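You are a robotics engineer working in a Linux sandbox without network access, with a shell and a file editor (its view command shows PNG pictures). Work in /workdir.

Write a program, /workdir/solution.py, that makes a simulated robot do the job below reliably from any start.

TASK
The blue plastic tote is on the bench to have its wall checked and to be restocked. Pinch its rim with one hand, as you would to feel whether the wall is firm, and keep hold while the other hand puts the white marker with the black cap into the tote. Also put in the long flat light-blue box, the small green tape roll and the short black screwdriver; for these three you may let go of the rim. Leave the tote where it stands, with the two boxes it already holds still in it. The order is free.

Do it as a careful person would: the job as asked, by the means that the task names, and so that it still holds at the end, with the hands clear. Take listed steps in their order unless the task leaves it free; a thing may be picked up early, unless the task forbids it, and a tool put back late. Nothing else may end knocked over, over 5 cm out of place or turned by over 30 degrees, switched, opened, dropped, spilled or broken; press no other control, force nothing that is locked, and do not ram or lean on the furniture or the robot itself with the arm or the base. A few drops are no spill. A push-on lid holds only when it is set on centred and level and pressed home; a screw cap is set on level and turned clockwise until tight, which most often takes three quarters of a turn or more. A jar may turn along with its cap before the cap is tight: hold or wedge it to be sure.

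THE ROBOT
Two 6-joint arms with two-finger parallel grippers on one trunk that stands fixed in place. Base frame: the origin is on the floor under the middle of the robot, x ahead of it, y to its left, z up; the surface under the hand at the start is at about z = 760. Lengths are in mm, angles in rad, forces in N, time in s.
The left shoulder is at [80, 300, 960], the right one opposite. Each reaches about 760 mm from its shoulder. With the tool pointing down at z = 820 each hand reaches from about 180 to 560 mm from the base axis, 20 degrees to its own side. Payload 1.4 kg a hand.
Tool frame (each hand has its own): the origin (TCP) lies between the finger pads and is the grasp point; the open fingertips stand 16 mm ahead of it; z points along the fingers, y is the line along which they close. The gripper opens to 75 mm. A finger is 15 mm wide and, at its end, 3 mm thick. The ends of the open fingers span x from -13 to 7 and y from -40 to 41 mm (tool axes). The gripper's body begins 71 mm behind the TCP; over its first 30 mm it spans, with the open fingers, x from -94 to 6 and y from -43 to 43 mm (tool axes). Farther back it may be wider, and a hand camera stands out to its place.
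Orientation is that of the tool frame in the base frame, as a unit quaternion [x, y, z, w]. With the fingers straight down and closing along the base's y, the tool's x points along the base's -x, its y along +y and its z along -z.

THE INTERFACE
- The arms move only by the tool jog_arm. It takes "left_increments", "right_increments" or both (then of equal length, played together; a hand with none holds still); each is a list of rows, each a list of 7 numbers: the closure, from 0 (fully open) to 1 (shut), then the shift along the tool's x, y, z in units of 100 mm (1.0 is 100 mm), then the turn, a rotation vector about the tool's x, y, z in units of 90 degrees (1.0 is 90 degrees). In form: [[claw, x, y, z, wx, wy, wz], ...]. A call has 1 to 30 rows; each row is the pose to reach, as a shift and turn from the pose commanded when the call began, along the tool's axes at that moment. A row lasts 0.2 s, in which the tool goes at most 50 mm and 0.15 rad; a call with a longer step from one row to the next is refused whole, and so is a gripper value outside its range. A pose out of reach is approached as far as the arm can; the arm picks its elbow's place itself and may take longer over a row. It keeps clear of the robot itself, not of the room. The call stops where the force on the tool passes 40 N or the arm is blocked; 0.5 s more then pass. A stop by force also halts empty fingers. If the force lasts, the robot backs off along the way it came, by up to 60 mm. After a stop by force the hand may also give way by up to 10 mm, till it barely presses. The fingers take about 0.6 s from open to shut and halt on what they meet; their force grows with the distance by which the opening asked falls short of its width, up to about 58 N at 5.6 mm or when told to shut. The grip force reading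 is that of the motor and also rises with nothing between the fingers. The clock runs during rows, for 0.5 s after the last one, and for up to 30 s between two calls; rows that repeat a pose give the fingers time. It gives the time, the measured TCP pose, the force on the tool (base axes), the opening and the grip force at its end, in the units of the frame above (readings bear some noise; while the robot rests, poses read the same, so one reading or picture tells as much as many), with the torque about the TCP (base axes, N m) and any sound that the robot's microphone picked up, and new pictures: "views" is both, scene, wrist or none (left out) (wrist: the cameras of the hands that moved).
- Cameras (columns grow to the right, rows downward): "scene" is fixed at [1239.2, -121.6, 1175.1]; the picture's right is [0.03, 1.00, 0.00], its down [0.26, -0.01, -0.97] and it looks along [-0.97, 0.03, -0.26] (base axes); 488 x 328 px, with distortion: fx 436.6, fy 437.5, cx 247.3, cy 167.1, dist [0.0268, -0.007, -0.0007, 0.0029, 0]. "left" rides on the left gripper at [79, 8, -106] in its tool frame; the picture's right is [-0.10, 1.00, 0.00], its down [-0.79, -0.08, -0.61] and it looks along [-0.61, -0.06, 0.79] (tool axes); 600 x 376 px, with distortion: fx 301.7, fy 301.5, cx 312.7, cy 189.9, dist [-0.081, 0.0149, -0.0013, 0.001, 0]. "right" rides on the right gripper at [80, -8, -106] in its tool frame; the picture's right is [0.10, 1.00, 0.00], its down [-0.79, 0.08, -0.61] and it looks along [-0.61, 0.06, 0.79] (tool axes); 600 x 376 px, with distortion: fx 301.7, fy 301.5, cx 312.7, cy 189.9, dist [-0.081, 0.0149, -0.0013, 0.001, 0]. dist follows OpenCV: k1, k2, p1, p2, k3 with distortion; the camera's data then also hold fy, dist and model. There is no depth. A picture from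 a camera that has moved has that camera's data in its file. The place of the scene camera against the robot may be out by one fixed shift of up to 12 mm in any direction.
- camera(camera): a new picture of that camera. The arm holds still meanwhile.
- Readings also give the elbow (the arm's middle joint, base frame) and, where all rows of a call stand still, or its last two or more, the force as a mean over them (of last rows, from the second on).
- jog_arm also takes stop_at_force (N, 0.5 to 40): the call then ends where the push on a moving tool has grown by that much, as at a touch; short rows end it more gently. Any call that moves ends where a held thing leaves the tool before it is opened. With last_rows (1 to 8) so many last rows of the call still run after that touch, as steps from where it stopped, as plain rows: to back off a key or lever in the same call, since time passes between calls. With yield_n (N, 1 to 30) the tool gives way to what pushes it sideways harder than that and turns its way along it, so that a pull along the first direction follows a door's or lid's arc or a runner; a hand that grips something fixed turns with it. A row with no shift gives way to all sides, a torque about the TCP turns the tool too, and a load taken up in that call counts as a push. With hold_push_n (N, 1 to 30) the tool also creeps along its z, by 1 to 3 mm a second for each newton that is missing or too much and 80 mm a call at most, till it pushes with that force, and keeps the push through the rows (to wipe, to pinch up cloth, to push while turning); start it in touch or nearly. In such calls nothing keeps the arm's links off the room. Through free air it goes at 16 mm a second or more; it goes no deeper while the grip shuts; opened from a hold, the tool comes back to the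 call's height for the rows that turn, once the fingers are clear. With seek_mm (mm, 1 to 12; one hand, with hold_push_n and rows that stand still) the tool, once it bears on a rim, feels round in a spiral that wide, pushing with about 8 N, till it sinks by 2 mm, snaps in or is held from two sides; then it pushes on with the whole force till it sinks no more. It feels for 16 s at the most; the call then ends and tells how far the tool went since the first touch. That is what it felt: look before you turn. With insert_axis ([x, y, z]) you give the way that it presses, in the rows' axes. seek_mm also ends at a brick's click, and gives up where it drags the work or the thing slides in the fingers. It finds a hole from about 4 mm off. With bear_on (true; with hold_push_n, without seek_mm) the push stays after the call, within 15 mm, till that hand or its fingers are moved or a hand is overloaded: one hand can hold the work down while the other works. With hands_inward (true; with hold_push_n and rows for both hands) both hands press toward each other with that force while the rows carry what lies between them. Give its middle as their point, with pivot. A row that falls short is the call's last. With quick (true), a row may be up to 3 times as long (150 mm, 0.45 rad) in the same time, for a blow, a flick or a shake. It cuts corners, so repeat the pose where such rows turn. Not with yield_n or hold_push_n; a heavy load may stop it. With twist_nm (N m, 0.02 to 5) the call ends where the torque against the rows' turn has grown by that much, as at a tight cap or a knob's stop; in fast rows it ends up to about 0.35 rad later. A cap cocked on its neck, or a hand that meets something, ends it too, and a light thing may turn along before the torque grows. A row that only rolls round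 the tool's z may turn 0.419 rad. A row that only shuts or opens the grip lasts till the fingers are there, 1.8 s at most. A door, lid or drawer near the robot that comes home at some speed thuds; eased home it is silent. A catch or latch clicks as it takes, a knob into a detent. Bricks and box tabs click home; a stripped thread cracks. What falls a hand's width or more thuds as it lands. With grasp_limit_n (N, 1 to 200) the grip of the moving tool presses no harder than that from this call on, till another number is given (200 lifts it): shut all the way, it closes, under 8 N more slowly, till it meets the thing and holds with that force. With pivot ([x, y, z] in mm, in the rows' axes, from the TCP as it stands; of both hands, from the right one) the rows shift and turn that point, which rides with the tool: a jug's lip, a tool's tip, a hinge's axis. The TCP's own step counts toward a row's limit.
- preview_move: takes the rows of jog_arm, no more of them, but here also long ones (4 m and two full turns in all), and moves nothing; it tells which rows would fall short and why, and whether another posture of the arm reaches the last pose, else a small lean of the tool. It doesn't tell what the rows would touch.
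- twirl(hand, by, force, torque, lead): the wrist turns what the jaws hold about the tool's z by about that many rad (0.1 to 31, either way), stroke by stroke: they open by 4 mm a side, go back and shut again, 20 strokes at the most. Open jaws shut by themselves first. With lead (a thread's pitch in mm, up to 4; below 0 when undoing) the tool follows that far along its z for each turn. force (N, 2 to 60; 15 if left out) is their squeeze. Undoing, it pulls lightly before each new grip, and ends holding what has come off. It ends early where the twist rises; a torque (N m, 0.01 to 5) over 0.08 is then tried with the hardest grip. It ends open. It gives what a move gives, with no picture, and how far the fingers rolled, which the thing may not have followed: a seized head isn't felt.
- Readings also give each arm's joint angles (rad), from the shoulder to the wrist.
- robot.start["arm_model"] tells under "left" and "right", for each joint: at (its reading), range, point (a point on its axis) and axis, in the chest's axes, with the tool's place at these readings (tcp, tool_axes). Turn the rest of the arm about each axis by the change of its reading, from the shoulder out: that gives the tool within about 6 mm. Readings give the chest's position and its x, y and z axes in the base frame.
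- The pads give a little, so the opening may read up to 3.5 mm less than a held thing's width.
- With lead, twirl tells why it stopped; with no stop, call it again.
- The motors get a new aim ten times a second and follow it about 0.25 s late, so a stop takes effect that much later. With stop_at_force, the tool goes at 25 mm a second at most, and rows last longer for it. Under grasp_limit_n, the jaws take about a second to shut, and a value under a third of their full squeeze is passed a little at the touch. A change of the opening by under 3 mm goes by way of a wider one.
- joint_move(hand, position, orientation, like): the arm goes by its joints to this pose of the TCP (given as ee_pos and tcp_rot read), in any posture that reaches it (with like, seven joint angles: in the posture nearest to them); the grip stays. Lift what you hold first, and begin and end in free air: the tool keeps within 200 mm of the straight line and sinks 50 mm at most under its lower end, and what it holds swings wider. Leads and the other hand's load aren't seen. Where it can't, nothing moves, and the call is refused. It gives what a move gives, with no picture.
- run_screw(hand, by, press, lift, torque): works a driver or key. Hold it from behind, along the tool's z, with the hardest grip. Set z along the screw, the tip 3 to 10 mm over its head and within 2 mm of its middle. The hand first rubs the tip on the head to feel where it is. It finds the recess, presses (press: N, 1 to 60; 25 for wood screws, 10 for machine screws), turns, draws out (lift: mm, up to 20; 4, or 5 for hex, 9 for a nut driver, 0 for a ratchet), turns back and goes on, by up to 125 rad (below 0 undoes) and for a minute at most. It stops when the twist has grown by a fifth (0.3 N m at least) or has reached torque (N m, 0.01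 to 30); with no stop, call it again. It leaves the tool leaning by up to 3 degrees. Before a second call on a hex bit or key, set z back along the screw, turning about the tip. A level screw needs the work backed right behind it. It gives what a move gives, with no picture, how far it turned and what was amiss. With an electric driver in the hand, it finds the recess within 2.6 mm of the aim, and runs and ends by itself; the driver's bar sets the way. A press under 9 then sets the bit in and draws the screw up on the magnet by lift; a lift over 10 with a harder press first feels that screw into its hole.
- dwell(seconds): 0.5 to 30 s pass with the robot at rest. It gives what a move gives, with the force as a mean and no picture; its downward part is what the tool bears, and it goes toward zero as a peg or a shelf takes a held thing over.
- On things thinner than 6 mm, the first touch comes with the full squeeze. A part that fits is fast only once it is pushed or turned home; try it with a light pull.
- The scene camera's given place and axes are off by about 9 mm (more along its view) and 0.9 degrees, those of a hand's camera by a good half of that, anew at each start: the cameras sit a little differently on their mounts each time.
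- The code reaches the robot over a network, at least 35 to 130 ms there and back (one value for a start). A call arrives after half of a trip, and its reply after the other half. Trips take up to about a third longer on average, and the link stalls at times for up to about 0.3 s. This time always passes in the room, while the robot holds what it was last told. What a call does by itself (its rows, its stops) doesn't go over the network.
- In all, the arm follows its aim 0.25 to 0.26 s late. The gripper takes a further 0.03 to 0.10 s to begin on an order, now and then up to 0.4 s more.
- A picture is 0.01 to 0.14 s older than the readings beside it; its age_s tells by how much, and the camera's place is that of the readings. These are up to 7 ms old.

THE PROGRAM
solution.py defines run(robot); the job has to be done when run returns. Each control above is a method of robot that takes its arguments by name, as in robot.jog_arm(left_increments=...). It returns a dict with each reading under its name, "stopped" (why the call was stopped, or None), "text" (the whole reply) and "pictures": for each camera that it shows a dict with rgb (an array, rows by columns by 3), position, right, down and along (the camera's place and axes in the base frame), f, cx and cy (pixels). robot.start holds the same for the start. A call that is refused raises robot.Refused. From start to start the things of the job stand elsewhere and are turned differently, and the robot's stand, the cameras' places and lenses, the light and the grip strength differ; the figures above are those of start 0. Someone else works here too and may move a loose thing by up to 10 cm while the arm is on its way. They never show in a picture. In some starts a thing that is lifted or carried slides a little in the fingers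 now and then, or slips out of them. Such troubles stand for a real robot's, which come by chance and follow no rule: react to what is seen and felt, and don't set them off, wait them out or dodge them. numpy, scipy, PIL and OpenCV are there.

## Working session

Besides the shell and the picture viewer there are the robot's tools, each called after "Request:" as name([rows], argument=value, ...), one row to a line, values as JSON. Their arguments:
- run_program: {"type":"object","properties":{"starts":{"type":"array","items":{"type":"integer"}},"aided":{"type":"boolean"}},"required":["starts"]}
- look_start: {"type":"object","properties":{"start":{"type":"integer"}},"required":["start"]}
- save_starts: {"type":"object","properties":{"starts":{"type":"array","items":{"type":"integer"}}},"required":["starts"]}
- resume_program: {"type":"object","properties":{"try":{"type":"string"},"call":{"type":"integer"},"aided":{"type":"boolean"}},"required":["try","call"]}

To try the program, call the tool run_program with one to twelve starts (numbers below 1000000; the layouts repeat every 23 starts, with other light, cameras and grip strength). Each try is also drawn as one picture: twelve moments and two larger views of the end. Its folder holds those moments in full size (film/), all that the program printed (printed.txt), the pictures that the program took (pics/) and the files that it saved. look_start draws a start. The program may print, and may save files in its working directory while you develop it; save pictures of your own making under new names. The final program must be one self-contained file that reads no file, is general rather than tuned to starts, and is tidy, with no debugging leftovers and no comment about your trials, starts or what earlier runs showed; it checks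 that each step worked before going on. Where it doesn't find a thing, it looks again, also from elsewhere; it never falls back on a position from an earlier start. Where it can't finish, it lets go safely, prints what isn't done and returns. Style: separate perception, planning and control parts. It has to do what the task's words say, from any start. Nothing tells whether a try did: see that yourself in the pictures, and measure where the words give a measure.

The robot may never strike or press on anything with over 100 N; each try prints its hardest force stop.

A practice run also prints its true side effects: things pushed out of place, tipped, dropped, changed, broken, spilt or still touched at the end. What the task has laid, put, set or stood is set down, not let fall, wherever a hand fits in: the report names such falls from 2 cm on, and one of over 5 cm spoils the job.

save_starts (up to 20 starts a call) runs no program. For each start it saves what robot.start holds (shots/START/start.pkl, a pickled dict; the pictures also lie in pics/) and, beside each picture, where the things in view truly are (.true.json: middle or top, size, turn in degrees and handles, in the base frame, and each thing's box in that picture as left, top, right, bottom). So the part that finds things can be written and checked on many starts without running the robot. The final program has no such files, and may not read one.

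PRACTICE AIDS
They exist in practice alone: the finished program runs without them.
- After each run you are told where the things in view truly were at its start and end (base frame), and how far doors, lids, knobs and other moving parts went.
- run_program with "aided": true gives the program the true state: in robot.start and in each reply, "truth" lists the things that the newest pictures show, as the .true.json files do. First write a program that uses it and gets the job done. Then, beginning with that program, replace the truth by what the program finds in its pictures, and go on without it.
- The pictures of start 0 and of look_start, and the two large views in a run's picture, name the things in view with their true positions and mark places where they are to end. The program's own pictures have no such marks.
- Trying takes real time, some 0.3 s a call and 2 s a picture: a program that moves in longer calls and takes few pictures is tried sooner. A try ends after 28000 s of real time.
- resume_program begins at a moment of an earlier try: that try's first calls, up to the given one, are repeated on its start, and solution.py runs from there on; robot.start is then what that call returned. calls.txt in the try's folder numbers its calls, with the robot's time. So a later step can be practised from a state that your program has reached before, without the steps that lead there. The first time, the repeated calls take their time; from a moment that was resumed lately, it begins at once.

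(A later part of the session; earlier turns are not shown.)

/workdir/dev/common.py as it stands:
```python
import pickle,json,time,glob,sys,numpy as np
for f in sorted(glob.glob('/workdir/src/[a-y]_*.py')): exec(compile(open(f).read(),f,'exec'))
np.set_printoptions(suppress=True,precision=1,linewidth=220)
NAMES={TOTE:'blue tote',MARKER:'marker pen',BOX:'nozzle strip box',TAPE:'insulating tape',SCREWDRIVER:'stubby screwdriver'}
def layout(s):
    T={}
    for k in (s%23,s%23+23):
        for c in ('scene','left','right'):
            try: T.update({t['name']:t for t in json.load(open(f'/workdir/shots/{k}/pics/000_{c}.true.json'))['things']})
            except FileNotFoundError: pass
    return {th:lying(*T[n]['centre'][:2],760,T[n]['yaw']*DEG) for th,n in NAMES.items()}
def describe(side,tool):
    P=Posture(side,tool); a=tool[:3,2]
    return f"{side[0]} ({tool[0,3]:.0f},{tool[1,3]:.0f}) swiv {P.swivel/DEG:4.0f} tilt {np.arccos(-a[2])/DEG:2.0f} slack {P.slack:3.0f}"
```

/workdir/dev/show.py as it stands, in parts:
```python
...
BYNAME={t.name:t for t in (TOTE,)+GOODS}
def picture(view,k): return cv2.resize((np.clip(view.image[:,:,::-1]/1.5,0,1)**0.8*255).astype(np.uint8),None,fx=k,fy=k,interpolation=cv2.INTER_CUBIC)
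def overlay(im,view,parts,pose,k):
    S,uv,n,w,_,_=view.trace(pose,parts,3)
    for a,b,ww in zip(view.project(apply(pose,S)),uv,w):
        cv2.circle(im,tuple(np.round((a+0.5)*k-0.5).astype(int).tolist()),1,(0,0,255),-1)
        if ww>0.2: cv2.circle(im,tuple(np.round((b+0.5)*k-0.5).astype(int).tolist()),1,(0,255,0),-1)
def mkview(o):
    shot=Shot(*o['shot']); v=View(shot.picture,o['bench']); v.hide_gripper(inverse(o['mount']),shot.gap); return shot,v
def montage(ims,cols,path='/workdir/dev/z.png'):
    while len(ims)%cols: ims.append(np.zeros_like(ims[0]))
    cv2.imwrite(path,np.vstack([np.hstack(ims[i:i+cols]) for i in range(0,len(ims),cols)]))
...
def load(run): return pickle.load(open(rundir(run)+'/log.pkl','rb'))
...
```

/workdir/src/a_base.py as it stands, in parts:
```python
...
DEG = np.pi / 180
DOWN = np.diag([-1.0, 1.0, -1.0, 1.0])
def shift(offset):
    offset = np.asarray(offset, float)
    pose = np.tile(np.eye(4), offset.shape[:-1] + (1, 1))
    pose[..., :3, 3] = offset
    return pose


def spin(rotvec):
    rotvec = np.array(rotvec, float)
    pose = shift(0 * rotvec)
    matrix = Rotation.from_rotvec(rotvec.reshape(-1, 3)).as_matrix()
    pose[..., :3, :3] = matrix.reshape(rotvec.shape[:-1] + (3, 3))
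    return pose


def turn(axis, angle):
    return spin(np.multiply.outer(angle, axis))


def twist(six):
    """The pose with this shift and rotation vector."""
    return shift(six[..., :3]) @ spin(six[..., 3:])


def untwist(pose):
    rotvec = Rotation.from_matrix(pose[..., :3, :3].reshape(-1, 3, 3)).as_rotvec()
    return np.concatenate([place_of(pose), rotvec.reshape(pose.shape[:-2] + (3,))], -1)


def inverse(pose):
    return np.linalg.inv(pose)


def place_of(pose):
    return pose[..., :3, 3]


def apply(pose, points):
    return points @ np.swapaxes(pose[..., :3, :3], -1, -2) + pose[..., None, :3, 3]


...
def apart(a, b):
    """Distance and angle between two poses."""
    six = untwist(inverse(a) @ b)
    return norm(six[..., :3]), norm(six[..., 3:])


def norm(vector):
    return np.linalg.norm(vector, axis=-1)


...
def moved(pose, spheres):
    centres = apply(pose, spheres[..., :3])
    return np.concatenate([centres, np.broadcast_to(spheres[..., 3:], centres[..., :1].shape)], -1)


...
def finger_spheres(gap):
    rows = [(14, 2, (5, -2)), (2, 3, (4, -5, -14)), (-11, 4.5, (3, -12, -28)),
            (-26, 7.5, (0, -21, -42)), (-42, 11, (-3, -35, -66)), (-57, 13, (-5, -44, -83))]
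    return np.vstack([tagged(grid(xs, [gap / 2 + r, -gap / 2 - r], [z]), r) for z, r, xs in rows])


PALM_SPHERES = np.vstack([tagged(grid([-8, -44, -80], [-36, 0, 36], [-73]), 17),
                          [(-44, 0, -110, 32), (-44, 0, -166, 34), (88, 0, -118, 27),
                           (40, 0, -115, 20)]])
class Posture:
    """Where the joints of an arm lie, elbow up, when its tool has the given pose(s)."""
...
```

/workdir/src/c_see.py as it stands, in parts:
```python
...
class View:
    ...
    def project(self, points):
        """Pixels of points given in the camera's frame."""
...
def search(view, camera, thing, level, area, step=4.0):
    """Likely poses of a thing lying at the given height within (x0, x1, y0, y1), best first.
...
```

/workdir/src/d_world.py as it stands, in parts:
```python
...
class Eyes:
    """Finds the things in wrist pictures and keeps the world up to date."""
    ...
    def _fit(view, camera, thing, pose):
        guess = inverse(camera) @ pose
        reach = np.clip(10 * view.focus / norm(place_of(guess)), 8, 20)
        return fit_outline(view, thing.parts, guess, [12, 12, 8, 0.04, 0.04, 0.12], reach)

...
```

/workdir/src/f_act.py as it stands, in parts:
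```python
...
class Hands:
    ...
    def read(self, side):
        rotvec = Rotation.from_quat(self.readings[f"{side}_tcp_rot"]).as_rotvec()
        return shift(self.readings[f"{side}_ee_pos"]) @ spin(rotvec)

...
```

View /workdir/dev/z.png

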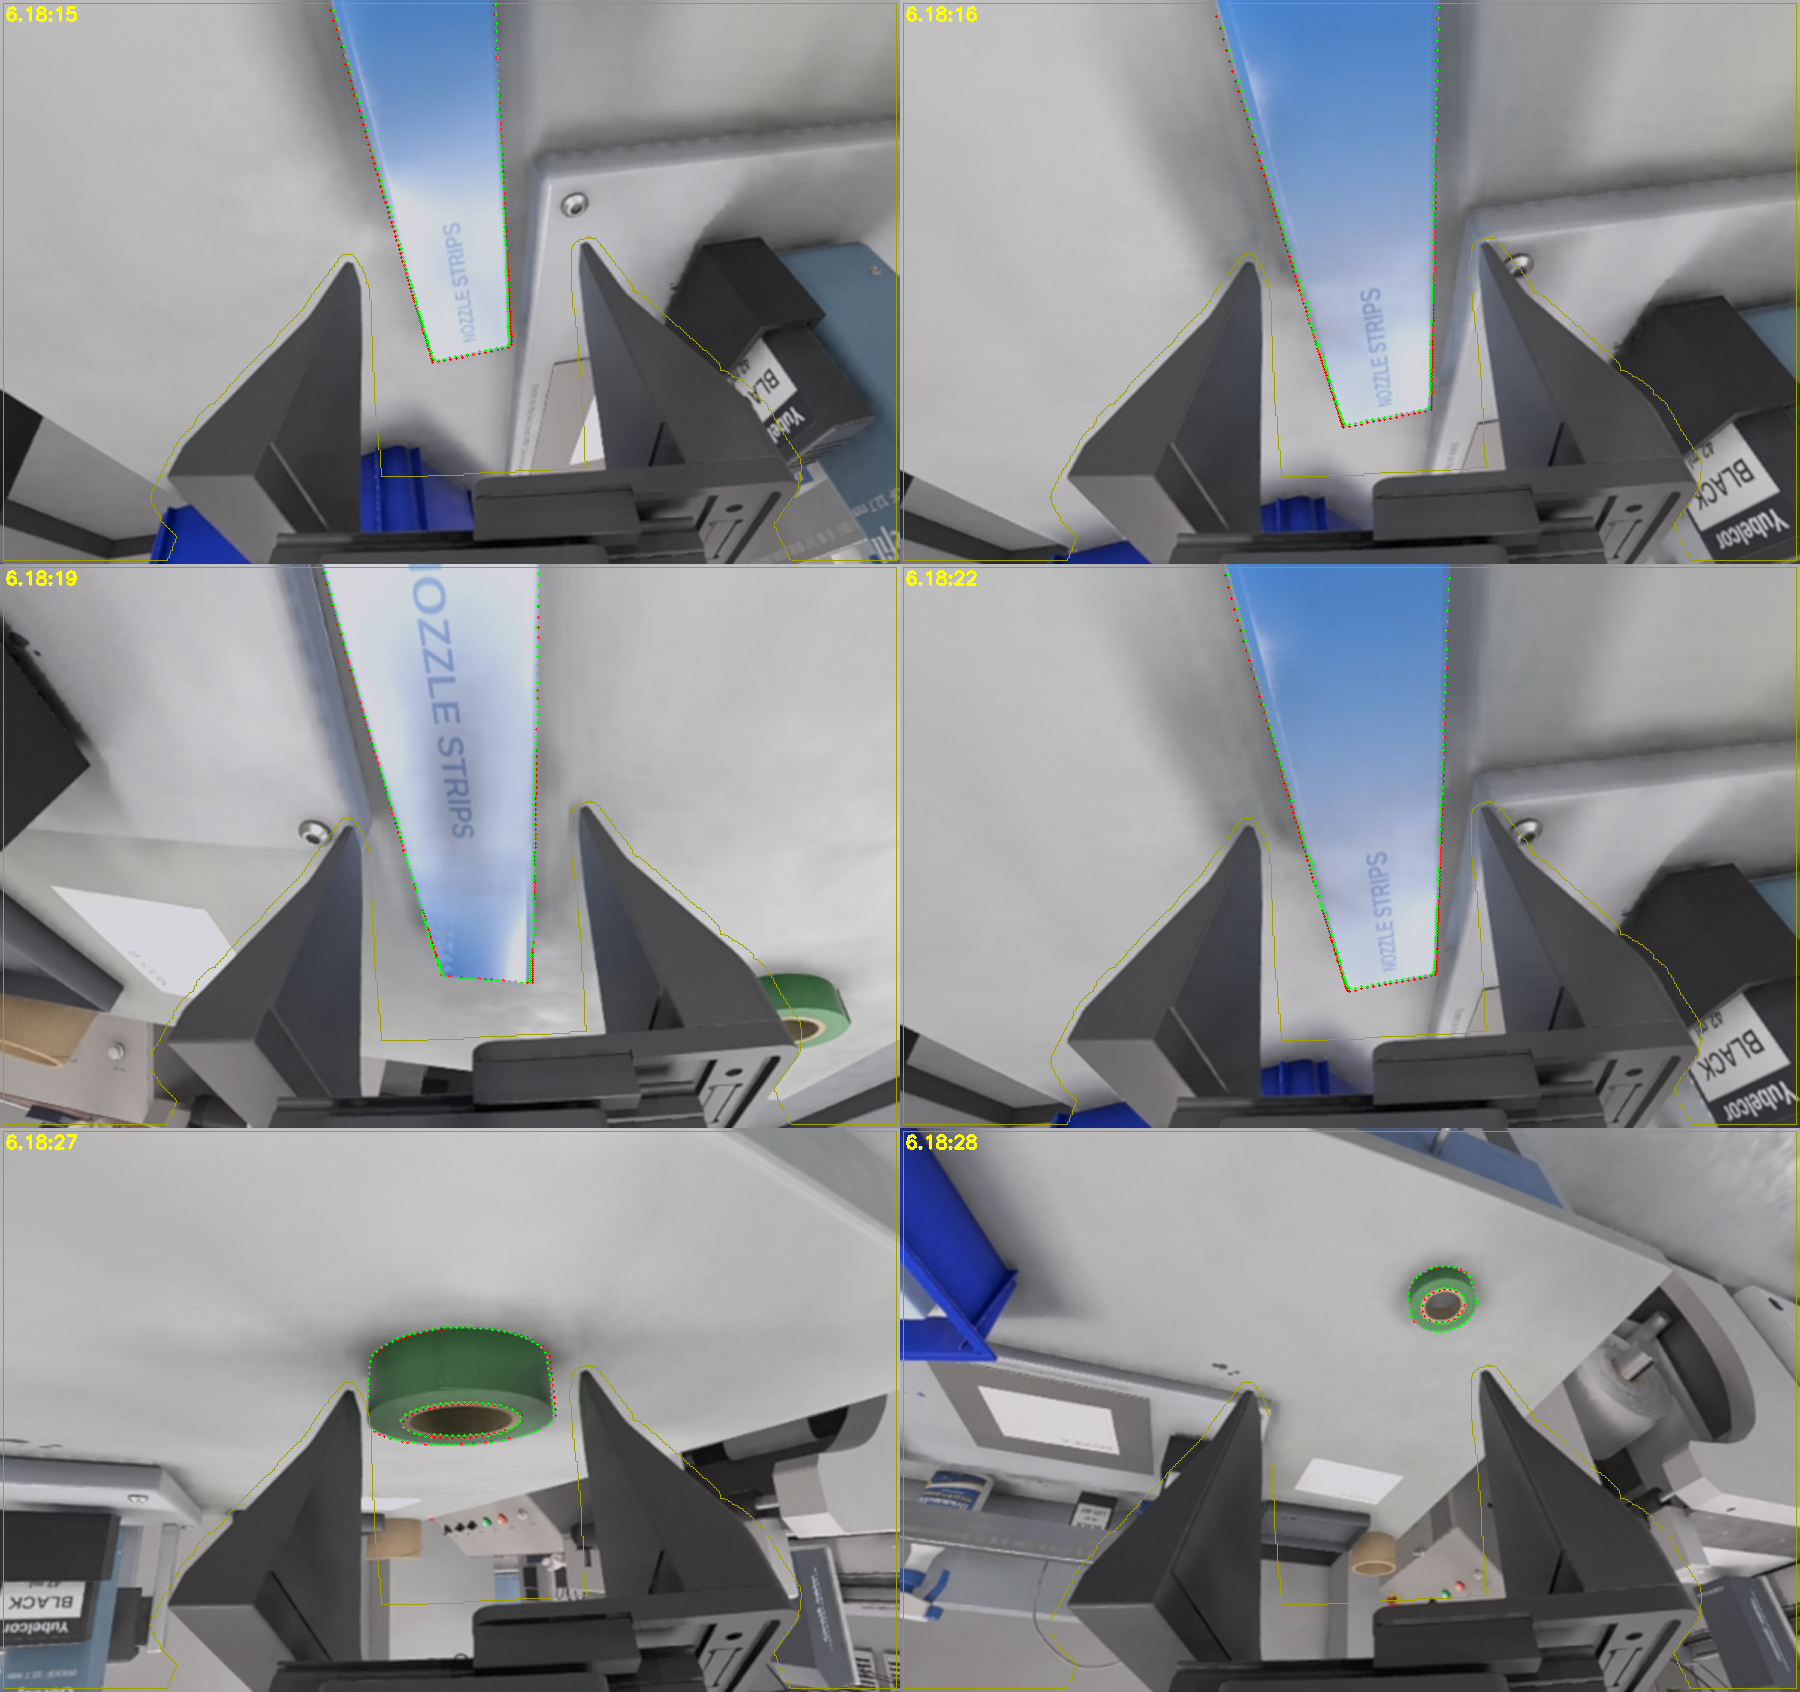

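```bash
cd /workdir; awk '/== pinch_rim/{p=1} p' runs/006_start20/trace.txt | grep -v -E 'SEE (light|tape|screw|marker)' | head -62 | cut -c1-170;  echo ....; grep -B16 -m2 'round the tape' runs/006_start20/trace.txt | cut -c1-170 | head -18; echo ....;  grep -A6 'set_down light' runs/006_start11/trace.txt | cut -c1-200; grep -B3 'set_down light' runs/006_start11/trace.txt | cut -c1-200
```

```text
== pinch_rim 
  #19 t33.7 l n12 d[-146.2 -282.   119. ]  -> [441.4, 55.8, 919.2] gap 75.1 ff 0.0 F [-9.7, 7.1, -3.1] 
  #20 t34.5 l n1 d[0. 0. 0.]  -> [441.9, 55.4, 919.5] gap 75.1 ff 0.0 F [-5.7, 4.4, -1.0] 
      SEE blue tot 760 at [427.8 -36.6] -89 err [11.8 -1.6] 0.1 | s0.74 v0.42 st1.9;
    obs6 left hand err [ -1.3  13.9 -12.7] [ 0.4 -0.2 -0.7] change [10.9  0.   0.6] [0.3 1.8 1. ]
  #21 t36.0 l n4 d[-33.5  -7.1  47.4]  -> [478.2, 45.4, 876.5] gap 38.1 ff 0.1 F [-6.7, 3.0, -1.3] 
  #22 t36.9 l n1 d[0. 0. 0.]  -> [478.3, 45.4, 876.5] gap 38.1 ff 0.1 F [-6.3, 3.9, -0.8] 
      SEE blue tot 760 at [428.2 -37.6] -89 err [12.2 -2.6] 0.1 | s0.55 v0.36 st1.0;
    obs7 left hand err [  0.1  10.8 -13.7] [-0.2 -0.4 -0.6] change [ 5.4 -2.8 -0.6] [-0.5  0.1  0.3]
  #23 t37.8 l n1 d[-4.1  6.1 13.6]  -> [484.1, 50.9, 865.8] gap 38.1 ff 0.0 F [9.0, -6.1, 4.8] 
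  #24 t38.6 l n1 d[ 2.1  0.9 10.8]  -> [483.9, 51.3, 865.4] gap 38.1 ff 0.0 F [5.2, -3.9, 7.4] 
  #25 t40.2 l n1 d[ 5.   1.2 24.1] F -> [483.8, 51.5, 864.1] gap 38.1 ff 0.1 F [4.7, -4.4, 13.6] 
  #26 t41.0 l n1 d[0. 0. 0.]  -> [483.8, 51.5, 864.1] gap 38.1 ff 0.1 F [4.0, -3.8, 13.8] 
      SEE blue tot 760 at [428.1 -37.2] -89 err [12.1 -2.2] 0.1 | s0.62 v0.43 st0.4;
    obs8 left hand err [  0.5  10.8 -13.1] [-0.1 -0.6 -0.6] change [1.9 0.5 0.5] [ 0.2 -0.  -0. ]
  #27 t42.8 l n1 d[ 4.   0.1 27.3] F -> [484.0, 51.6, 862.9] gap 38.4 ff 0.3 F [-7.9, 3.1, 18.4] 
  #28 t44.5 l n1 d[ 4.1 -0.  26.1] F -> [484.2, 51.6, 861.6] gap 38.4 ff 0.4 F [-3.7, 0.0, 28.1] 
  #29 t45.5 l n2 d[ -9.1  -1.3 -42.7]  -> [484.8, 51.5, 863.2] gap 38.0 ff 0.1 F [-6.1, 2.6, 13.5] 
!! the fingers didn't get down round the blue tote
== pinch_rim 
  #30 t52.2 l n2 d[ -2.8   2.2 -41.9]  -> [483.9, 52.9, 865.0] gap 37.8 ff 0.1 F [-7.7, 4.0, 1.5] 
  #31 t53.5 l n3 d[  7.4  -1.3 -53.4]  -> [471.6, 54.6, 901.2] gap 74.9 ff 0.1 F [-1.5, 1.8, -1.5] 
  #32 t54.3 l n1 d[0. 0. 0.]  -> [471.7, 54.7, 901.3] gap 74.9 ff 0.0 F [3.6, -1.5, 0.0] 
      SEE blue tot 760 at [428.  -37.7] -89 err [11.  -2.7] 0.1 | s0.63 v0.32 st0.7;
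    obs9 left hand err [ -0.1  12.5 -12. ] [ 0.1 -0.4 -0.9] change [ 3.6  1.7 -0.8] [ 0.3  0.4 -0. ]
  #33 t55.6 l n3 d[-33.6  -6.8  36.4]  -> [514.7, 45.5, 887.8] gap 37.8 ff 0.1 F [-9.5, 4.6, -2.5] 
  #34 t56.4 l n1 d[0. 0. 0.]  -> [514.8, 45.5, 888.0] gap 37.8 ff 0.0 F [-6.6, 3.2, -0.9] 
      SEE blue tot 760 at [428.3 -38.5] -89 err [11.3 -3.5] 0.0 | s0.56 v0.41 st0.5;
    obs10 left hand err [ -0.4  13.1 -12.4] [ 0.3 -0.6 -0.5] change [ 2.8  0.5 -0. ] [0.4 0.1 0.4]
  #35 t57.4 l n1 d[ 7.1  2.7 22.2]  -> [517.9, 48.3, 864.9] gap 37.8 ff 0.2 F [-11.1, 5.9, -1.2] 
  #36 t58.2 l n1 d[6.2 0.5 7.8]  -> [517.8, 48.3, 865.0] gap 37.8 ff 0.3 F [6.9, -4.7, 6.2] 
  #37 t59.1 l n1 d[7.1 0.6 9.7]  -> [517.5, 48.4, 864.2] gap 37.8 ff 0.1 F [-8.3, 4.1, 5.2] 
  #38 t59.9 l n1 d[6.8 0.6 9. ]  -> [517.3, 47.9, 864.2] gap 38.2 ff 0.1 F [5.6, -4.8, 10.6] 
  #39 t61.4 l n1 d[11.2  1.4 20.1] F -> [516.9, 48.0, 862.5] gap 38.1 ff 0.1 F [-9.0, 3.9, 13.5] 
  #40 t62.2 l n1 d[0. 0. 0.]  -> [517.0, 47.9, 862.6] gap 38.1 ff 0.3 F [-4.9, 3.1, 14.4] 
      SEE blue tot 760 at [428.2 -38.4] -89 err [11.2 -3.4] 0.1 | s0.52 v0.37 st0.7;
    obs11 left hand err [-4.2  8.5 -9.9] [ 0.3 -0.7 -0.9] change [-1.3 -3.6  2. ] [ 0.1 -0.  -0.4]
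  #41 t63.9 l n1 d[14.1  5.3 21. ] F -> [516.6, 48.0, 861.2] gap 37.9 ff 0.5 F [-6.7, 2.8, 21.7] 
  #42 t65.5 l n1 d[13.5  5.1 19.8] F -> [515.5, 48.8, 858.6] gap 37.9 ff 0.6 F [-4.5, -0.3, 28.6] 
  #43 t66.6 l n2 d[-19.5  -0.7 -44.6]  -> [517.6, 47.9, 862.4] gap 37.8 ff 0.0 F [-9.5, 3.8, 11.8] 
!! the fingers didn't get down round the blue tote
== pinch_rim 
  #44 t72.8 l n2 d[-16.3  -0.2 -41.3]  -> [511.5, 53.7, 864.3] gap 37.8 ff 0.0 F [-11.7, 7.0, -0.9] 
  #45 t74.0 l n3 d[ 29.5   0.9 -62.9]  -> [461.7, 57.0, 904.8] gap 75.1 ff 0.1 F [7.8, -6.0, 1.9] 
  #46 t74.8 l n1 d[0. 0. 0.]  -> [461.5, 57.3, 904.3] gap 75.1 ff 0.1 F [4.5, -3.1, 1.0] 
      SEE blue tot 760 at [427.9 -38.5] -89 err [11.9 -5.5] -0.9 | s0.65 v0.35 st0.8;
    obs12 left hand err [ -0.1  10.5 -13.5] [ 0.1 -0.4 -0.6] change [ 4.4  2.2 -3.4] [-0.2  0.5  0.4]
  #47 t76.3 l n4 d[-43.7  -8.1  41.2]  -> [513.0, 50.7, 883.2] gap 37.9 ff 0.0 F [-4.6, 2.8, -0.6] 
  #48 t77.1 l n1 d[0. 0. 0.]  -> [513.1, 50.6, 883.2] gap 37.9 ff 0.0 F [-5.7, 2.3, -0.3] 
      SEE blue tot 760 at [428.  -38.9] -89 err [12.  -5.9] -0.9 | s0.59 v0.41 st0.4;
    obs13 left hand err [ -1.1   9.4 -12.9] [ 0.2 -0.6 -0.4] change [ 2.9 -0.9  0.4] [0.3 0.  0.3]
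  #49 t78.0 l n1 d[ 4.9  1.  18.6]  -> [517.5, 49.0, 867.9] gap 37.9 ff 0.2 F [2.1, -1.9, 2.1] 
  #50 t78.8 l n1 d[ 7.6  2.9 11. ]  -> [517.2, 50.4, 864.6] gap 37.9 ff 0.4 F [-2.0, -0.7, 6.3] 
  #51 t79.6 l n1 d[7.1 1.5 9.8]  -> [516.8, 50.2, 864.3] gap 37.9 ff 0.0 F [6.1, -4.6, 9.9] 
  #52 t80.5 l n1 d[6.9 1.8 9.5]  -> [516.4, 50.3, 863.8] gap 37.9 ff 0.1 F [-3.7, 0.4, 8.9] 
  #53 t82.1 l n1 d[11.   2.  20.3] F -> [516.6, 50.0, 862.4] gap 37.9 ff 0.2 F [-6.4, 1.0, 15.4] 
  #54 t82.9 l n1 d[0. 0. 0.]  -> [516.7, 50.0, 862.5] gap 37.9 ff 0.6 F [-4.8, 1.6, 15.0] 
      SEE blue tot 760 at [428.1 -39.1] -89 err [12.1 -6.1] 0.1 | s0.57 v0.37 st0.2;
    obs14 left hand err [ -2.3   8.7 -12.6] [ 0.4 -0.8 -0.4] change [ 0.7 -0.2 -0.1] [ 0.2 -0.   0.1]
  #55 t84.7 l n1 d[12.2  2.3 23.7] F -> [516.4, 49.7, 861.3] gap 37.8 ff 0.1 F [-7.2, 2.3, 23.3] 
  #56 t86.3 l n1 d[11.8  2.7 22.6] F -> [515.8, 49.9, 855.0] gap 38.1 ff 0.4 F [-8.2, 1.9, 28.0] 
  #57 t87.4 l n2 d[-19.2  -0.3 -46.5]  -> [517.8, 49.9, 862.1] gap 37.8 ff 0.1 F [-7.8, 1.3, 13.4] 
....
  #133 t200.8 l n1 d[0. 0. 0.]  -> [253.2, 275.7, 919.3] gap 74.6 ff 0.0 F [0.3, -1.4, 1.2] 
      SEE blue tot 760 at [428.7 -19.8] 98 err [16.7 -0.8] -0.3 | s0.92 v0.37 st0.2;
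      SEE tape rol 760 at [339.7 353.4] -122 err [4.7 7.4] -1.1 | s1.00 v1.00 st0.5;
      SEE light-bl 826 at [378.2  43.4] 8 err [-31.8  29.4] 2.1 | s0.76 v0.53 st2.0;
    obs32 left hand err [-4.4  4.2 -4.2] [ 0.2 -1.4 -1.3] change [ 0.2 -0.1 -0.2] [ 0.  -0.1 -0. ]
  #134 t201.8 l n6 d[-28.8  53.5 141.5]  -> [253.2, 275.7, 919.3] gap 74.6 ff 0.1 F [1.8, -1.7, 1.9]  left hand out of reach, approached as far as the arm can: row 1 (row
  #135 t202.6 l n6 d[-25.   53.5 149.4]  -> [253.1, 275.7, 919.2] gap 74.6 ff 0.1 F [0.5, -1.4, 2.1]  left hand out of reach, approached as far as the arm can: row 1 (row
  #136 t203.4 l n6 d[-24.3  53.5 151.1]  -> [253.1, 275.8, 919.2] gap 74.6 ff 0.0 F [0.3, -1.5, 1.3]  left hand out of reach, approached as far as the arm can: row 1 (row
  #137 t204.2 l n6 d[-24.2  53.4 151.1]  -> [253.1, 275.8, 919.2] gap 74.6 ff 0.1 F [0.4, -1.5, 1.1]  left hand out of reach, approached as far as the arm can: row 1 (row
  #138 t205.0 l n6 d[-17.5  53.6 164.4] F -> [253.0, 275.8, 919.1] gap 74.6 ff 0.1 F [0.8, -1.3, 1.9]  left hand out of reach, approached as far as the arm can: row 1 (ro
  #139 t205.8 l n1 d[0. 0. 0.]  -> [253.0, 275.8, 919.1] gap 74.6 ff 0.1 F [0.7, -1.1, 1.9] 
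      SEE blue tot 760 at [428.6 -19.8] 98 err [16.6 -0.8] -0.3 | s0.92 v0.37 st0.3;
      SEE tape rol 760 at [339.7 353.4] -122 err [4.7 7.4] -1.0 | s1.00 v1.00 st0.5;
    obs33 left hand err [-4.3  4.1 -4.3] [ 0.2 -1.4 -1.3] change [ 0.1 -0.  -0.2] [ 0. -0.  0.]
  #140 t206.8 l n6 d[-15.6  53.6 169. ] F -> [253.0, 275.8, 919.0] gap 74.6 ff 0.1 F [0.7, -1.1, 1.8]  left hand out of reach, approached as far as the arm can: row 1 (ro
  #141 t207.6 l n6 d[-15.6  53.6 168.9] F -> [252.9, 275.8, 919.0] gap 74.6 ff 0.0 F [0.7, -1.0, 0.6]  left hand out of reach, approached as far as the arm can: row 1 (ro
!! the fingers didn't get down round the tape roll
--
....
== set_down light-blue box left cost 5.7 spot [49.4  0. ] -90 tilt 41 slack 39 goal [580.5  49.3 844.7]
  #69 t108.5 l n11 d[-136.7 -208.4  108.7]  -> [593.4, 42.5, 903.6] gap 45.5 ff 22.1 F [-13.8, 4.3, -2.6] 
  #70 t109.3 l n1 d[0. 0. 0.]  -> [593.7, 42.4, 904.4] gap 45.5 ff 22.4 F [-9.2, 3.1, -3.1] 
    in hand light-blue box [-1.8  0.3 -0.7] [-0.1 -0.   0.4]
      SEE blue tot 760 at [541.3  32. ] -171 err [-8.7 -0. ] -0.3 | s0.91 v0.18 st0.6; s1.00 v0.27 st0.9;
    obs17 left hand err [10.9 -6.5 -3. ] [1.3 2.5 1.2] change [ 2.  -0.3  2.5] [-0.   0.2  0.1]
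== withdraw 
  #66 t101.2 l n1 d[4.5 1.  2.4] F -> [523.5, 301.5, 784.5] gap 75.3 ff 0.0 F [-3.2, 0.5, 2.6] 
  #67 t104.2 l n4 d[0. 0. 0.]  -> [524.2, 301.5, 784.6] gap 45.5 ff 22.6 F [-1.9, 0.3, 2.6] 
  #68 t105.7 l n4 d[-75.   -0.5 -78.5]  -> [517.4, 300.8, 876.5] gap 45.5 ff 21.6 F [-0.1, 0.8, -4.5] 
== set_down light-blue box left cost 5.7 spot [49.4  0. ] -90 tilt 41 slack 39 goal [580.5  49.3 844.7]
```

```bash
cd /workdir; python - <<'E'
exec(open('/workdir/dev/show.py').read())
import re,collections
C=collections.Counter(); ex={}
for run in ['5.2','6.0','6.7','6.11','6.13','6.18','6.20']:
    log=load(run)
    for n,(k,r) in enumerate(log['calls']):
        for l in r['text'].split('\n'):
            if re.match(r'^(time_s|left_|right_|chest)',l): continue
            key=re.sub(r'[-\d.]+','N',l)[:150]; C[key]+=1; ex.setdefault(key,(run,n+1,l))
for k,c in C.most_common(): print(c,ex[k][0],ex[k][1],ex[k][2][:520])
log=load('6.20'); print(log['calls'][134][1]['text'])
st=pickle.load(open('shots/20/start.pkl','rb'))
for j in st['arm_model']['left']['joints'] if 'joints' in st['arm_model']['left'] else st['arm_model']['left'].items(): print(j)
E
```

```text
644 5.2 1 left joints allow a turn about the tool's z of: [2.094, -2.094]
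399 5.2 10 right joints allow a turn about the tool's z of: [2.094, -2.094]
19 6.20 130 left hand out of reach, approached as far as the arm can: row 11 (row 11: the arm would meet the robot's body; short by 31.0 mm and 0.035 rad)
1 5.2 95 left hand out of reach, approached as far as the arm can: row 1 (row 1: the arm can't take that pose from this posture; short by 0.0 mm and 0.052 rad)
1 6.18 117 stopped in row 4 (left hand): the held thing left the tool; the commanded pose is now the measured one
time_s: 202.6
left_ee_pos: [253.1, 275.7, 919.2]
left_tcp_rot: [-0.096, 0.97, 0.017, 0.222]
left_contact_force: [0.5, -1.4, 2.1]
left_wrist_torque: [0.05, 0.03, 0.0]
left_finger_gap: 74.6
left_finger_force: 0.1
left_joint angles: [0.178, -0.546, 0.0, 2.477, 0.787, 1.721, 0.342]
left_elbow: [-56.9, 320.0, 1183.4]
left hand out of reach, approached as far as the arm can: row 1 (row 1: the arm would meet the robot's body; short by 28.0 mm and 0.017 rad)
right_ee_pos: [278.4, -331.8, 993.7]
right_tcp_rot: [0.001, 0.995, 0.014, 0.104]
right_contact_force: [1.3, 0.5, -1.0]
right_wrist_torque: [0.0, 0.0, -0.06]
right_finger_gap: 74.8
right_finger_force: 0.1
right_joint angles: [-0.161, -0.215, 0.0, 1.946, 1.21, 1.511, -0.152]
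right_elbow: [20.4, -293.9, 1218.2]
left joints allow a turn about the tool's z of: [0.0, -1.745]
chest position: [-0.0, 0.1, 960.0]
chest axes: [[1.0, 0.0, 0.0], [0.0, 1.0, 0.0], [0.0, 0.0, 1.0]]
('at', [0.00524, 0.46618, 0.0, 1.62734, 1.04807, 1.57725, -0.00349])
('range', [[-2.58309, 3.01942], [-1.53589, 2.05949], [0.0, 0.0], [0.03491, 3.05433], [-1.53589, 1.53589], [0.03491, 3.10669], [-2.05949, 2.05949]])
('point', [[60.0, 300.0, -40.9], [80.0, 299.9, 0.0], [80.0, 299.9, 0.0], [198.7, 299.3, 235.8], [440.9, 298.0, 165.5], [480.4, 297.8, 91.5], [440.9, 298.3, 56.2]])
('axis', [[0.0, 0.0, -1.0], [0.0052, 1.0, 0.0], [0.0, 0.0, 0.0], [0.0052, 1.0, 0.0], [0.0052, 1.0, 0.0], [1.0, -0.0052, 0.0], [0.0, -0.0065, 1.0]])
('slides', [False, False, False, False, False, False, False])
('tcp', [396.9, 299.5, -74.8])
('tool_axes', [[-1.0, 0.0086, 0.0001], [0.0086, 0.9999, 0.0065], [0.0, 0.0065, -1.0]])
```

```bash
cd /workdir; cat src/a_base.py > solution.py; cat >> solution.py <<'E'
import pickle
def upright(position, heading, lean):
    return shift(position) @ turn(Z, heading) @ turn(Y, -lean) @ DOWN
def run(robot):
    r=robot.start; side='left'
    T=shift(r[side+'_ee_pos'])@spin(Rotation.from_quat(r[side+'_tcp_rot']).as_rotvec())
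    out=[]
    for lean in (-15,0,15,30,42):
      for z in (775,850,920,1000):
        for az in (0,-40,-70,45):
          for sw in (0,-55,55,100):
            d=np.array([np.cos(az*DEG),np.sin(az*DEG),0])
            poses=np.array([upright(np.array([60,300,z])+d*rad,(az+sw)*DEG,lean*DEG) for rad in np.arange(320,80,-8)])
            rows=np.c_[np.zeros(30),untwist(inverse(T)@poses)/np.repeat([100,90*DEG],3)]
            try: t=robot.preview_move(left_increments=rows.tolist())['text']
            except robot.Refused as e: t='REF '+str(e)
            out.append((lean,z,az,sw,poses,t))
    pickle.dump(out,open('prev.pkl','wb')); print(out[0][-1]); print(out[200][-1])
E
```

```text
(no output)
```

Request:
run_program(starts=[0], aided=true)

```text
start 0: the program ran to its end; ended at 27 s after 320 calls; force stops 0; side effects: none; picture: runs/007_start0/film.png
truly, at the start (base frame, mm): marker pen middle [432.0, -302.0, 769.0], turned 20.0 degrees; blue tote middle [455.0, -116.0, 804.0], turned 77.0 degrees; nozzle strip box middle [526.0, 177.0, 770.0], turned 100.0 degrees; insulating tape middle [405.0, 265.0, 769.0], turned -84.0 degrees; stubby screwdriver middle [498.0, -407.0, 776.0], turned -164.0 degrees; filter box middle [435.0, -156.0, 795.0], turned 167.0 degrees; swab box middle [465.0, -74.0, 795.0], turned 167.0 degrees; lint-free foam pad middle [635.0, -375.0, 776.0]; blue print button middle [685.0, -262.0, 788.0], slid to -0.0 (shut 0.0, open 4.0); cartridge drawer middle [480.0, -140.0, 609.0], slid to 0.0 (shut 0.0, open 340.0); ink cartridge middle [727.0, 210.0, 835.0], turned -90.0 degrees; proof printer power switch middle [750.0, -262.0, 790.0], turned to 90.0 degrees (shut 0.0, open 90.0); bench scale tare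 button middle [634.0, -575.0, 779.0], slid to -0.0 (shut 0.0, open 2.0); lab beaker middle [770.0, -380.0, 807.0], turned -90.0 degrees; proof head middle [792.0, 210.0, 865.0], slid to 0.0 (shut 0.0, open 350.0); bench scale middle [720.0, -520.0, 769.0], turned -90.0 degrees
truly, at the end (base frame, mm): marker pen middle [432.0, -302.0, 769.0], turned 20.0 degrees; blue tote middle [455.0, -116.0, 804.0], turned 77.0 degrees; nozzle strip box middle [526.0, 177.0, 770.0], turned 100.0 degrees; insulating tape middle [405.0, 265.0, 769.0], turned -84.0 degrees; stubby screwdriver middle [498.0, -407.0, 776.0], turned -164.0 degrees; filter box middle [435.0, -156.0, 795.0], turned 167.0 degrees; swab box middle [465.0, -74.0, 795.0], turned 167.0 degrees; lint-free foam pad middle [635.0, -375.0, 776.0]; blue print button middle [685.0, -262.0, 788.0], slid to -0.0 (shut 0.0, open 4.0); cartridge drawer middle [480.0, -140.0, 609.0], slid to 0.0 (shut 0.0, open 340.0); ink cartridge middle [727.0, 210.0, 835.0], turned -90.0 degrees; proof printer power switch middle [750.0, -262.0, 790.0], turned to 90.0 degrees (shut 0.0, open 90.0); bench scale tare button middle [634.0, -575.0, 779.0], slid to -0.0 (shut 0.0, open 2.0); lab beaker middle [770.0, -380.0, 807.0], turned -90.0 degrees; proof head middle [792.0, 210.0, 865.0], slid to 0.0 (shut 0.0, open 350.0); bench scale middle [720.0, -520.0, 769.0], turned -90.0 degrees
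truly, parts that move: blue print button slides from 0 (shut) to 4 (open) mm: -0 at the start, -0 to -0 on the way, -0 at the end; cartridge drawer slides from 0 (shut) to 340 (open) mm: 0 at the start, 0 to 0 on the way, 0 at the end; proof printer power switch turns from 0 (shut) to 90 (open) degrees: 90 at the start, 90 to 90 on the way, 90 at the end; bench scale tare button slides from 0 (shut) to 2 (open) mm: -0 at the start, -0 to -0 on the way, -0 at the end; proof head slides from 0 (shut) to 350 (open) mm: 0 at the start, 0 to 0 on the way, 0 at the end
left hand would fall short: row 27, 28, 29, 30 (row 27: the arm would meet the robot's body; short by 5.0 mm and 0.0 rad; no clear posture reaches the last pose from here)
left hand would fall short: row 1, 2, 3, 4, 5, 6, 7, 8, 9, 10, 11, 12, 13, 14, 15, 16, 17, 18, 19, 20, 21, 22, 23, 24, 25, 26, 27, 28, 29, 30 (row 1: the arm would meet the robot's body; short by 103.0 mm and 0.349 rad; no clear posture reaches the last pose from here)
```

```bash
cd /workdir; cat > dev/body.py <<'E'
exec(open('/workdir/dev/common.py').read())
import re,collections
out=pickle.load(open('runs/007_start0/prev.pkl','rb'))
C=collections.Counter(); rec=[]
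for lean,z,az,sw,poses,t in out:
    m=re.search(r'\(row (\d+): ([^;]*); short by ([\d.]+)',t)
    C[m.group(2) if m else t[:40]]+=1
    first=int(m.group(1)) if m else 31
    rec.append((lean,z,az,sw,first,m.group(2) if m else '',poses))
if __name__=='__main__':
  print(C)
  for lean in (-15,0,15,30,42):
    for z in (775,850,920,1000):
        print(lean,z,' | '.join(' '.join((f"{328-8*r[4]:3d}"+('b' if 'body' in r[5] else '?' if r[5] else ' ')) for r in rec if r[:3]==(lean,z,az)) for az in (0,-40,-70,45)))
E
python dev/body.py
```

```text
Counter({"the arm would meet the robot's body": 229, 'joint 4 at its end (1 is at the shoulder)': 68, 'joint 6 at its end (1 is at the shoulder)': 15, 'every row is in reach': 8})
-15 775 112b 144b 144b 176b | 176b 224b 144b 192b | 320b 320b 320b 320b | 152b 152b 192b 224b
-15 850 128b 136b 136b 152b | 176b 192b 152b 184b | 320b 320b 320b 320b | 152b 168b 200b 208b
-15 920  96b  96b  96b 120b |  96b  96b  96b 120b |  96b  96b  96b 120b |  96b  96b  96b 120b
-15 1000 320? 320? 320? 136? | 320? 320? 320? 136? | 320? 320? 320? 136? | 320? 320? 320? 136?
0 775 136b 152b 152b 176b | 192b 224b 160b 200b | 320b 320b 320b 320b | 168b 168b 208b 224b
0 850 160b 136b 136b 144b | 168b 192b 152b 184b | 320b 320b 320b 320b | 160b 160b 200b 208b
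0 920 128b 104b 104b 120b | 128b 104b 104b 120b | 128b 104b 104b 120b | 128b 104b 104b 120b
0 1000  88?  96?  96? 128? |  88?  96?  96? 128? |  88?  96?  96? 128? |  88?  96?  96? 128?
15 775 216b 168b 176b 176b | 248b 216b 280b 224b | 320b 320b 320b 320b | 272b 184b 224b 224b
15 850 192b 136b 136b 144b | 192b 192b 152b 184b | 320b 320b 320b 320b | 192b 160b 200b 200b
15 920 168b 120b 120b 120b | 168b 120b 120b 120b | 168b 120b 120b 120b | 168b 120b 112b 120b
15 1000  80   88?  88? 160? |  80   88?  88? 160? |  80   88?  88? 160? |  80   88?  88? 160?
30 775 248b 184b 200b 168b | 280b 216b 320b 248b | 320b 320b 320b 320b | 304b 208b 224b 224b
30 850 192b 144b 144b 144? | 192b 184b 160b 184b | 320b 320b 320b 320b | 192b 168b 200b 192b
30 920 208b 128b 128b 144? | 208b 128b 128b 144? | 208b 128b 128b 144? | 208b 128b 128b 144?
30 1000  80  104? 104? 320? |  80  104? 104? 320? |  80  104? 104? 320? |  80  104? 104? 320?
42 775 256b 192b 208b 312? | 288b 208b 320b 320? | 320b 320b 320b 320b | 320b 216b 224b 312?
42 850 192b 144b 144b 312? | 208b 192b 160b 320? | 320b 320b 320b 320b | 224b 168b 200b 312?
42 920 216b 136b 136b 312? | 224b 136b 136b 320? | 224b 136b 136b 320? | 224b 136b 136b 312?
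42 1000 160b 128? 128? 320? | 160b 128? 128? 320? | 160b 136? 128? 320? | 160b 128? 128? 320?
```

```bash
cd /workdir; python - <<'E'
__name__='x'
exec(open('/workdir/dev/body.py').read())
rows=[]
for lean,z,az,sw,first,why,poses in rec:
    if 'body' in why and first>1:
        T=poses[first-1]; c=moved(T,PALM_SPHERES); P=Posture('left',T)
        k=(c[:,0]-c[:,3]).argmin(); cam=c[-2]
        rows.append((cam[0],cam[1],cam[2],np.hypot(cam[0]-60,cam[1]-300),c[k,0]-c[k,3],c[k,2],norm(P.knuckle-P.shoulder),lean,z,az,sw,T[0,3]))
rows=np.array(rows); rows=rows[np.argsort(-rows[:,4])]
print('camx camy camz camr minx z span lean z az sw tcpx'); print(rows[:28].round())
print(np.percentile(rows[:,4],[10,50,90]))
print([ (r[:4]) for r in rec if 'body' in r[5] and r[4]==1 and r[2]!=-70])
E
```

```text
camx camy camz camr minx z span lean z az sw tcpx
[[256. 186. 866. 227. 173. 866. 171.  15. 775.   0. 100. 236.]
 [239. 244. 893. 188. 172. 848. 238.   0. 775. -40. -55. 232.]
 [236. 210. 912. 198. 170. 825. 279. -15. 775. -40. -55. 232.]
 [251. 167. 833. 233. 170. 878. 186.  30. 775.   0. 100. 228.]
 [237. 296. 833. 177. 170. 878. 166.  30. 775. -40. -55. 225.]
 [251. 213. 893. 210. 170. 848. 163.   0. 775.   0. 100. 236.]
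 [236. 276. 866. 177. 168. 866. 194.  15. 775. -40. -55. 225.]
 [245. 246. 912. 193. 167. 825. 172. -15. 775.   0. 100. 236.]
 [232. 310. 804. 172. 166. 883. 146.  42. 775. -40. -55. 219.]
 [243. 316. 804. 184. 164. 883. 158.  42. 775.  45.  55. 218.]
 [242. 325. 833. 184. 160. 878. 173.  30. 775.  45.  55. 218.]
 [185. 182. 804. 172. 158. 804. 146.  42. 775.   0.  55. 268.]
 [238. 345. 866. 184. 156. 866. 202.  15. 775.  45.  55. 218.]
 [182. 189. 833. 165. 155. 833. 151.  30. 775.   0.  55. 260.]
 [182.  23. 833. 302. 155. 833. 259.  30. 775. -40. 100. 250.]
 [329. 381. 833. 281. 154. 878. 237.  30. 775.  45. 100. 218.]
 [220. 320. 879. 161. 153. 958. 172.  42. 850. -40. -55. 207.]
 [180. 129. 912. 208. 153. 912. 185. -15. 775. -40. 100. 207.]
 [179. 419. 833. 169. 152. 833. 207.  30. 775.  45.   0. 275.]
 [217. 292. 941. 157. 149. 941. 210.  15. 850. -40. -55. 207.]
 [215. 264. 968. 159. 147. 923. 239.   0. 850. -40. -55. 207.]
 [226. 299. 879. 166. 147. 958. 177.  42. 850.  45.  55. 201.]
 [174.  56. 866. 269. 147. 866. 216.  15. 775. -40. 100. 232.]
 [174. 135. 987. 201. 147. 987. 208. -15. 850. -40. 100. 201.]
 [212. 231. 987. 167. 146. 900. 270. -15. 850. -40. -55. 207.]
 [173. 300. 833. 113. 146. 833. 153.  30. 775.   0.   0. 308.]
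 [173. 345. 912. 121. 146. 912. 205. -15. 775.   0. -55. 204.]
 [173. 255. 912. 121. 146. 912. 205. -15. 775.   0.  55. 204.]]
[ 20.5  94.1 150.7]
[(30, 775, -40, 55), (42, 775, -40, 55), (42, 775, 45, 0)]
```

```bash
cd /workdir; python - <<'E'
__name__='x'
exec(open('/workdir/dev/body.py').read())
bad=[];ok=[]
for lean,z,az,sw,first,why,poses in rec:
    if 'body' in why and first>1: bad.append(poses[first-1]); ok.append(poses[first-2])
bad=np.array(bad); ok=np.array(ok)
def clr(T,X0,Z0,R,Z1):
    s=moved(T,np.vstack([finger_spheres(75),PALM_SPHERES]))
    a=norm(np.maximum(np.stack([s[...,0]-X0,s[...,2]-Z0],-1),0))-s[...,3]
    b=norm(np.maximum(np.stack([np.hypot(s[...,0]-60,s[...,1]-300)-R,s[...,2]-Z1],-1),0))-s[...,3]
    return np.minimum(a,b).min(-1)
res=[]
for X0 in (140,150,160,170):
  for Z0 in (880,900,920,940):
    for R in (50,60,70,80):
      for Z1 in (980,1020,1100):
        c=clr(bad,X0,Z0,R,Z1); res.append((c.max()-np.median(c),X0,Z0,R,Z1,c.max(),np.median(c),c.min()))
for r in sorted(res)[:6]: print(np.round(r))
X0,Z0,R,Z1=sorted(res)[0][1:5]
for T in [upright([253,276,919],-10*DEG,26*DEG),upright([280,340,1000],0,12*DEG),upright([300,340,1030],25*DEG,15*DEG),upright([260,180,980],-20*DEG,5*DEG),upright([330,300,775],0,20*DEG),upright([330,300,888],0,35*DEG)]: print(clr(T,X0,Z0,R,Z1))
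E
```

```text
[  10.  170.  880.   70. 1100.   -3.  -13.  -32.]
[  10.  160.  880.   60. 1100.    3.   -8.  -32.]
[  11.  170.  920.   60. 1020.   -3.  -14.  -32.]
[  11.  160.  920.   50. 1020.    2.   -9.  -32.]
[  11.  170.  920.   60. 1100.   -3.  -14.  -32.]
[  11.  170.  920.   70. 1020.   -3.  -14.  -32.]
-27.0
19.473377859116184
41.91408150779529
41.33641681355411
9.948672458411181
30.839395168361072
```

```bash
cd /workdir; cat > dev/lag.py <<'E'
exec(open('/workdir/dev/show.py').read())
def rd(r,h): return shift(r[h+'_ee_pos'])@spin(Rotation.from_quat(r[h+'_tcp_rot']).as_rotvec())
for run in sys.argv[1:]:
    log=load(run); C={}; out=[]
    for n,(k,r) in enumerate(log['calls']):
        h='left' if 'left_increments' in k else 'right'; row=np.array(k[h+'_increments'])[-1]
        if h not in C: C[h]=rd(r,h); continue
        C[h]=C[h]@twist(row[1:]*np.repeat([100,90*DEG],3))
        if r['stopped'] or 'out of reach' in r['text']: print(run,n+1,'reset',place_of(C[h])-place_of(rd(r,h))); C[h]=rd(r,h)
        d=place_of(C[h])-place_of(rd(r,h)); o=Posture(h,rd(r,h)).outward
        out.append([d@o,d@np.cross(Z,o),d[2],norm(d),apart(C[h],rd(r,h))[1]/DEG,r[h+'_contact_force'][2]])
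    out=np.array(out); free=out[:,5]<4
    print(run,'mean',out[free].mean(0),'sd',out[free].std(0),'p95',np.percentile(out[free,3:5],95,0),'max',out[free,3:5].max(0))
E
python dev/lag.py 5.2 6.7 6.13 6.18 6.11
python - <<'E'
exec(open('/workdir/dev/show.py').read())
ims=[]
for name,runs in (('screwdriver',['5.2','6.7','6.13','6.18','6.20','6.0']),):
  for run in runs:
    log=load(run); c=[]
    for i,o in enumerate(log['obs']):
        if name in o['wanted'] and len(o['wanted'])==1 and name in o['poses']: c.append(i)
    for i in c[-4:]:
        o=log['obs'][i]; shot,v=mkview(o); cam=o['tool']@o['mount']; P=inverse(cam)@o['poses'][name]; th=BYNAME[name]
        uv=v.project(apply(P,np.vstack([p.points for p in th.parts]))); c0=(uv.min(0)+uv.max(0))/2; s=(uv.max(0)-uv.min(0)).max()*0.65
        k=150/s; im=picture(v,k); f=Eyes._fit(v,cam,th,o['poses'][name]); overlay(im,v,th.parts,f.pose,k)
        im=cv2.getRectSubPix(im,(300,300),tuple((c0*k).tolist())); cv2.putText(im,f'{run}:{i} {f.support:.2f}',(3,14),0,.5,(0,255,255),1); ims.append(im)
montage(ims,6)
E
```

```text
5.2 95 reset [ -7.4   6.8 -23.2]
5.2 mean [ 1.3 -0.9  3.9  9.   0.7 -0. ] sd [ 4.1  2.8 10.9  9.   0.4  2. ] p95 [31.   1.4] max [36.5  2. ]
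6.7 mean [-0.3  0.2 -1.8  5.5  0.7  0.2] sd [2.3 1.4 5.3 2.8 0.3 2.1] p95 [10.8  1.3] max [13.5  1.9]
6.13 mean [-0.2 -0.4 -1.1  4.9  0.7  0. ] sd [2.2 1.1 4.8 2.4 0.4 1.9] p95 [9.2 1.2] max [12.7  2.9]
6.18 117 reset [3.5 1.  6.1]
6.18 mean [-0.5 -0.2 -1.5  5.3  0.7  0.4] sd [2.1 1.2 5.3 2.9 0.3 1.9] p95 [10.4  1.2] max [18.3  2.2]
6.11 mean [-1.1  0.4 -1.   5.4  0.9  0.3] sd [3.7 1.8 4.5 3.2 0.8 2. ] p95 [10.6  1.4] max [19.8  5.6]
```

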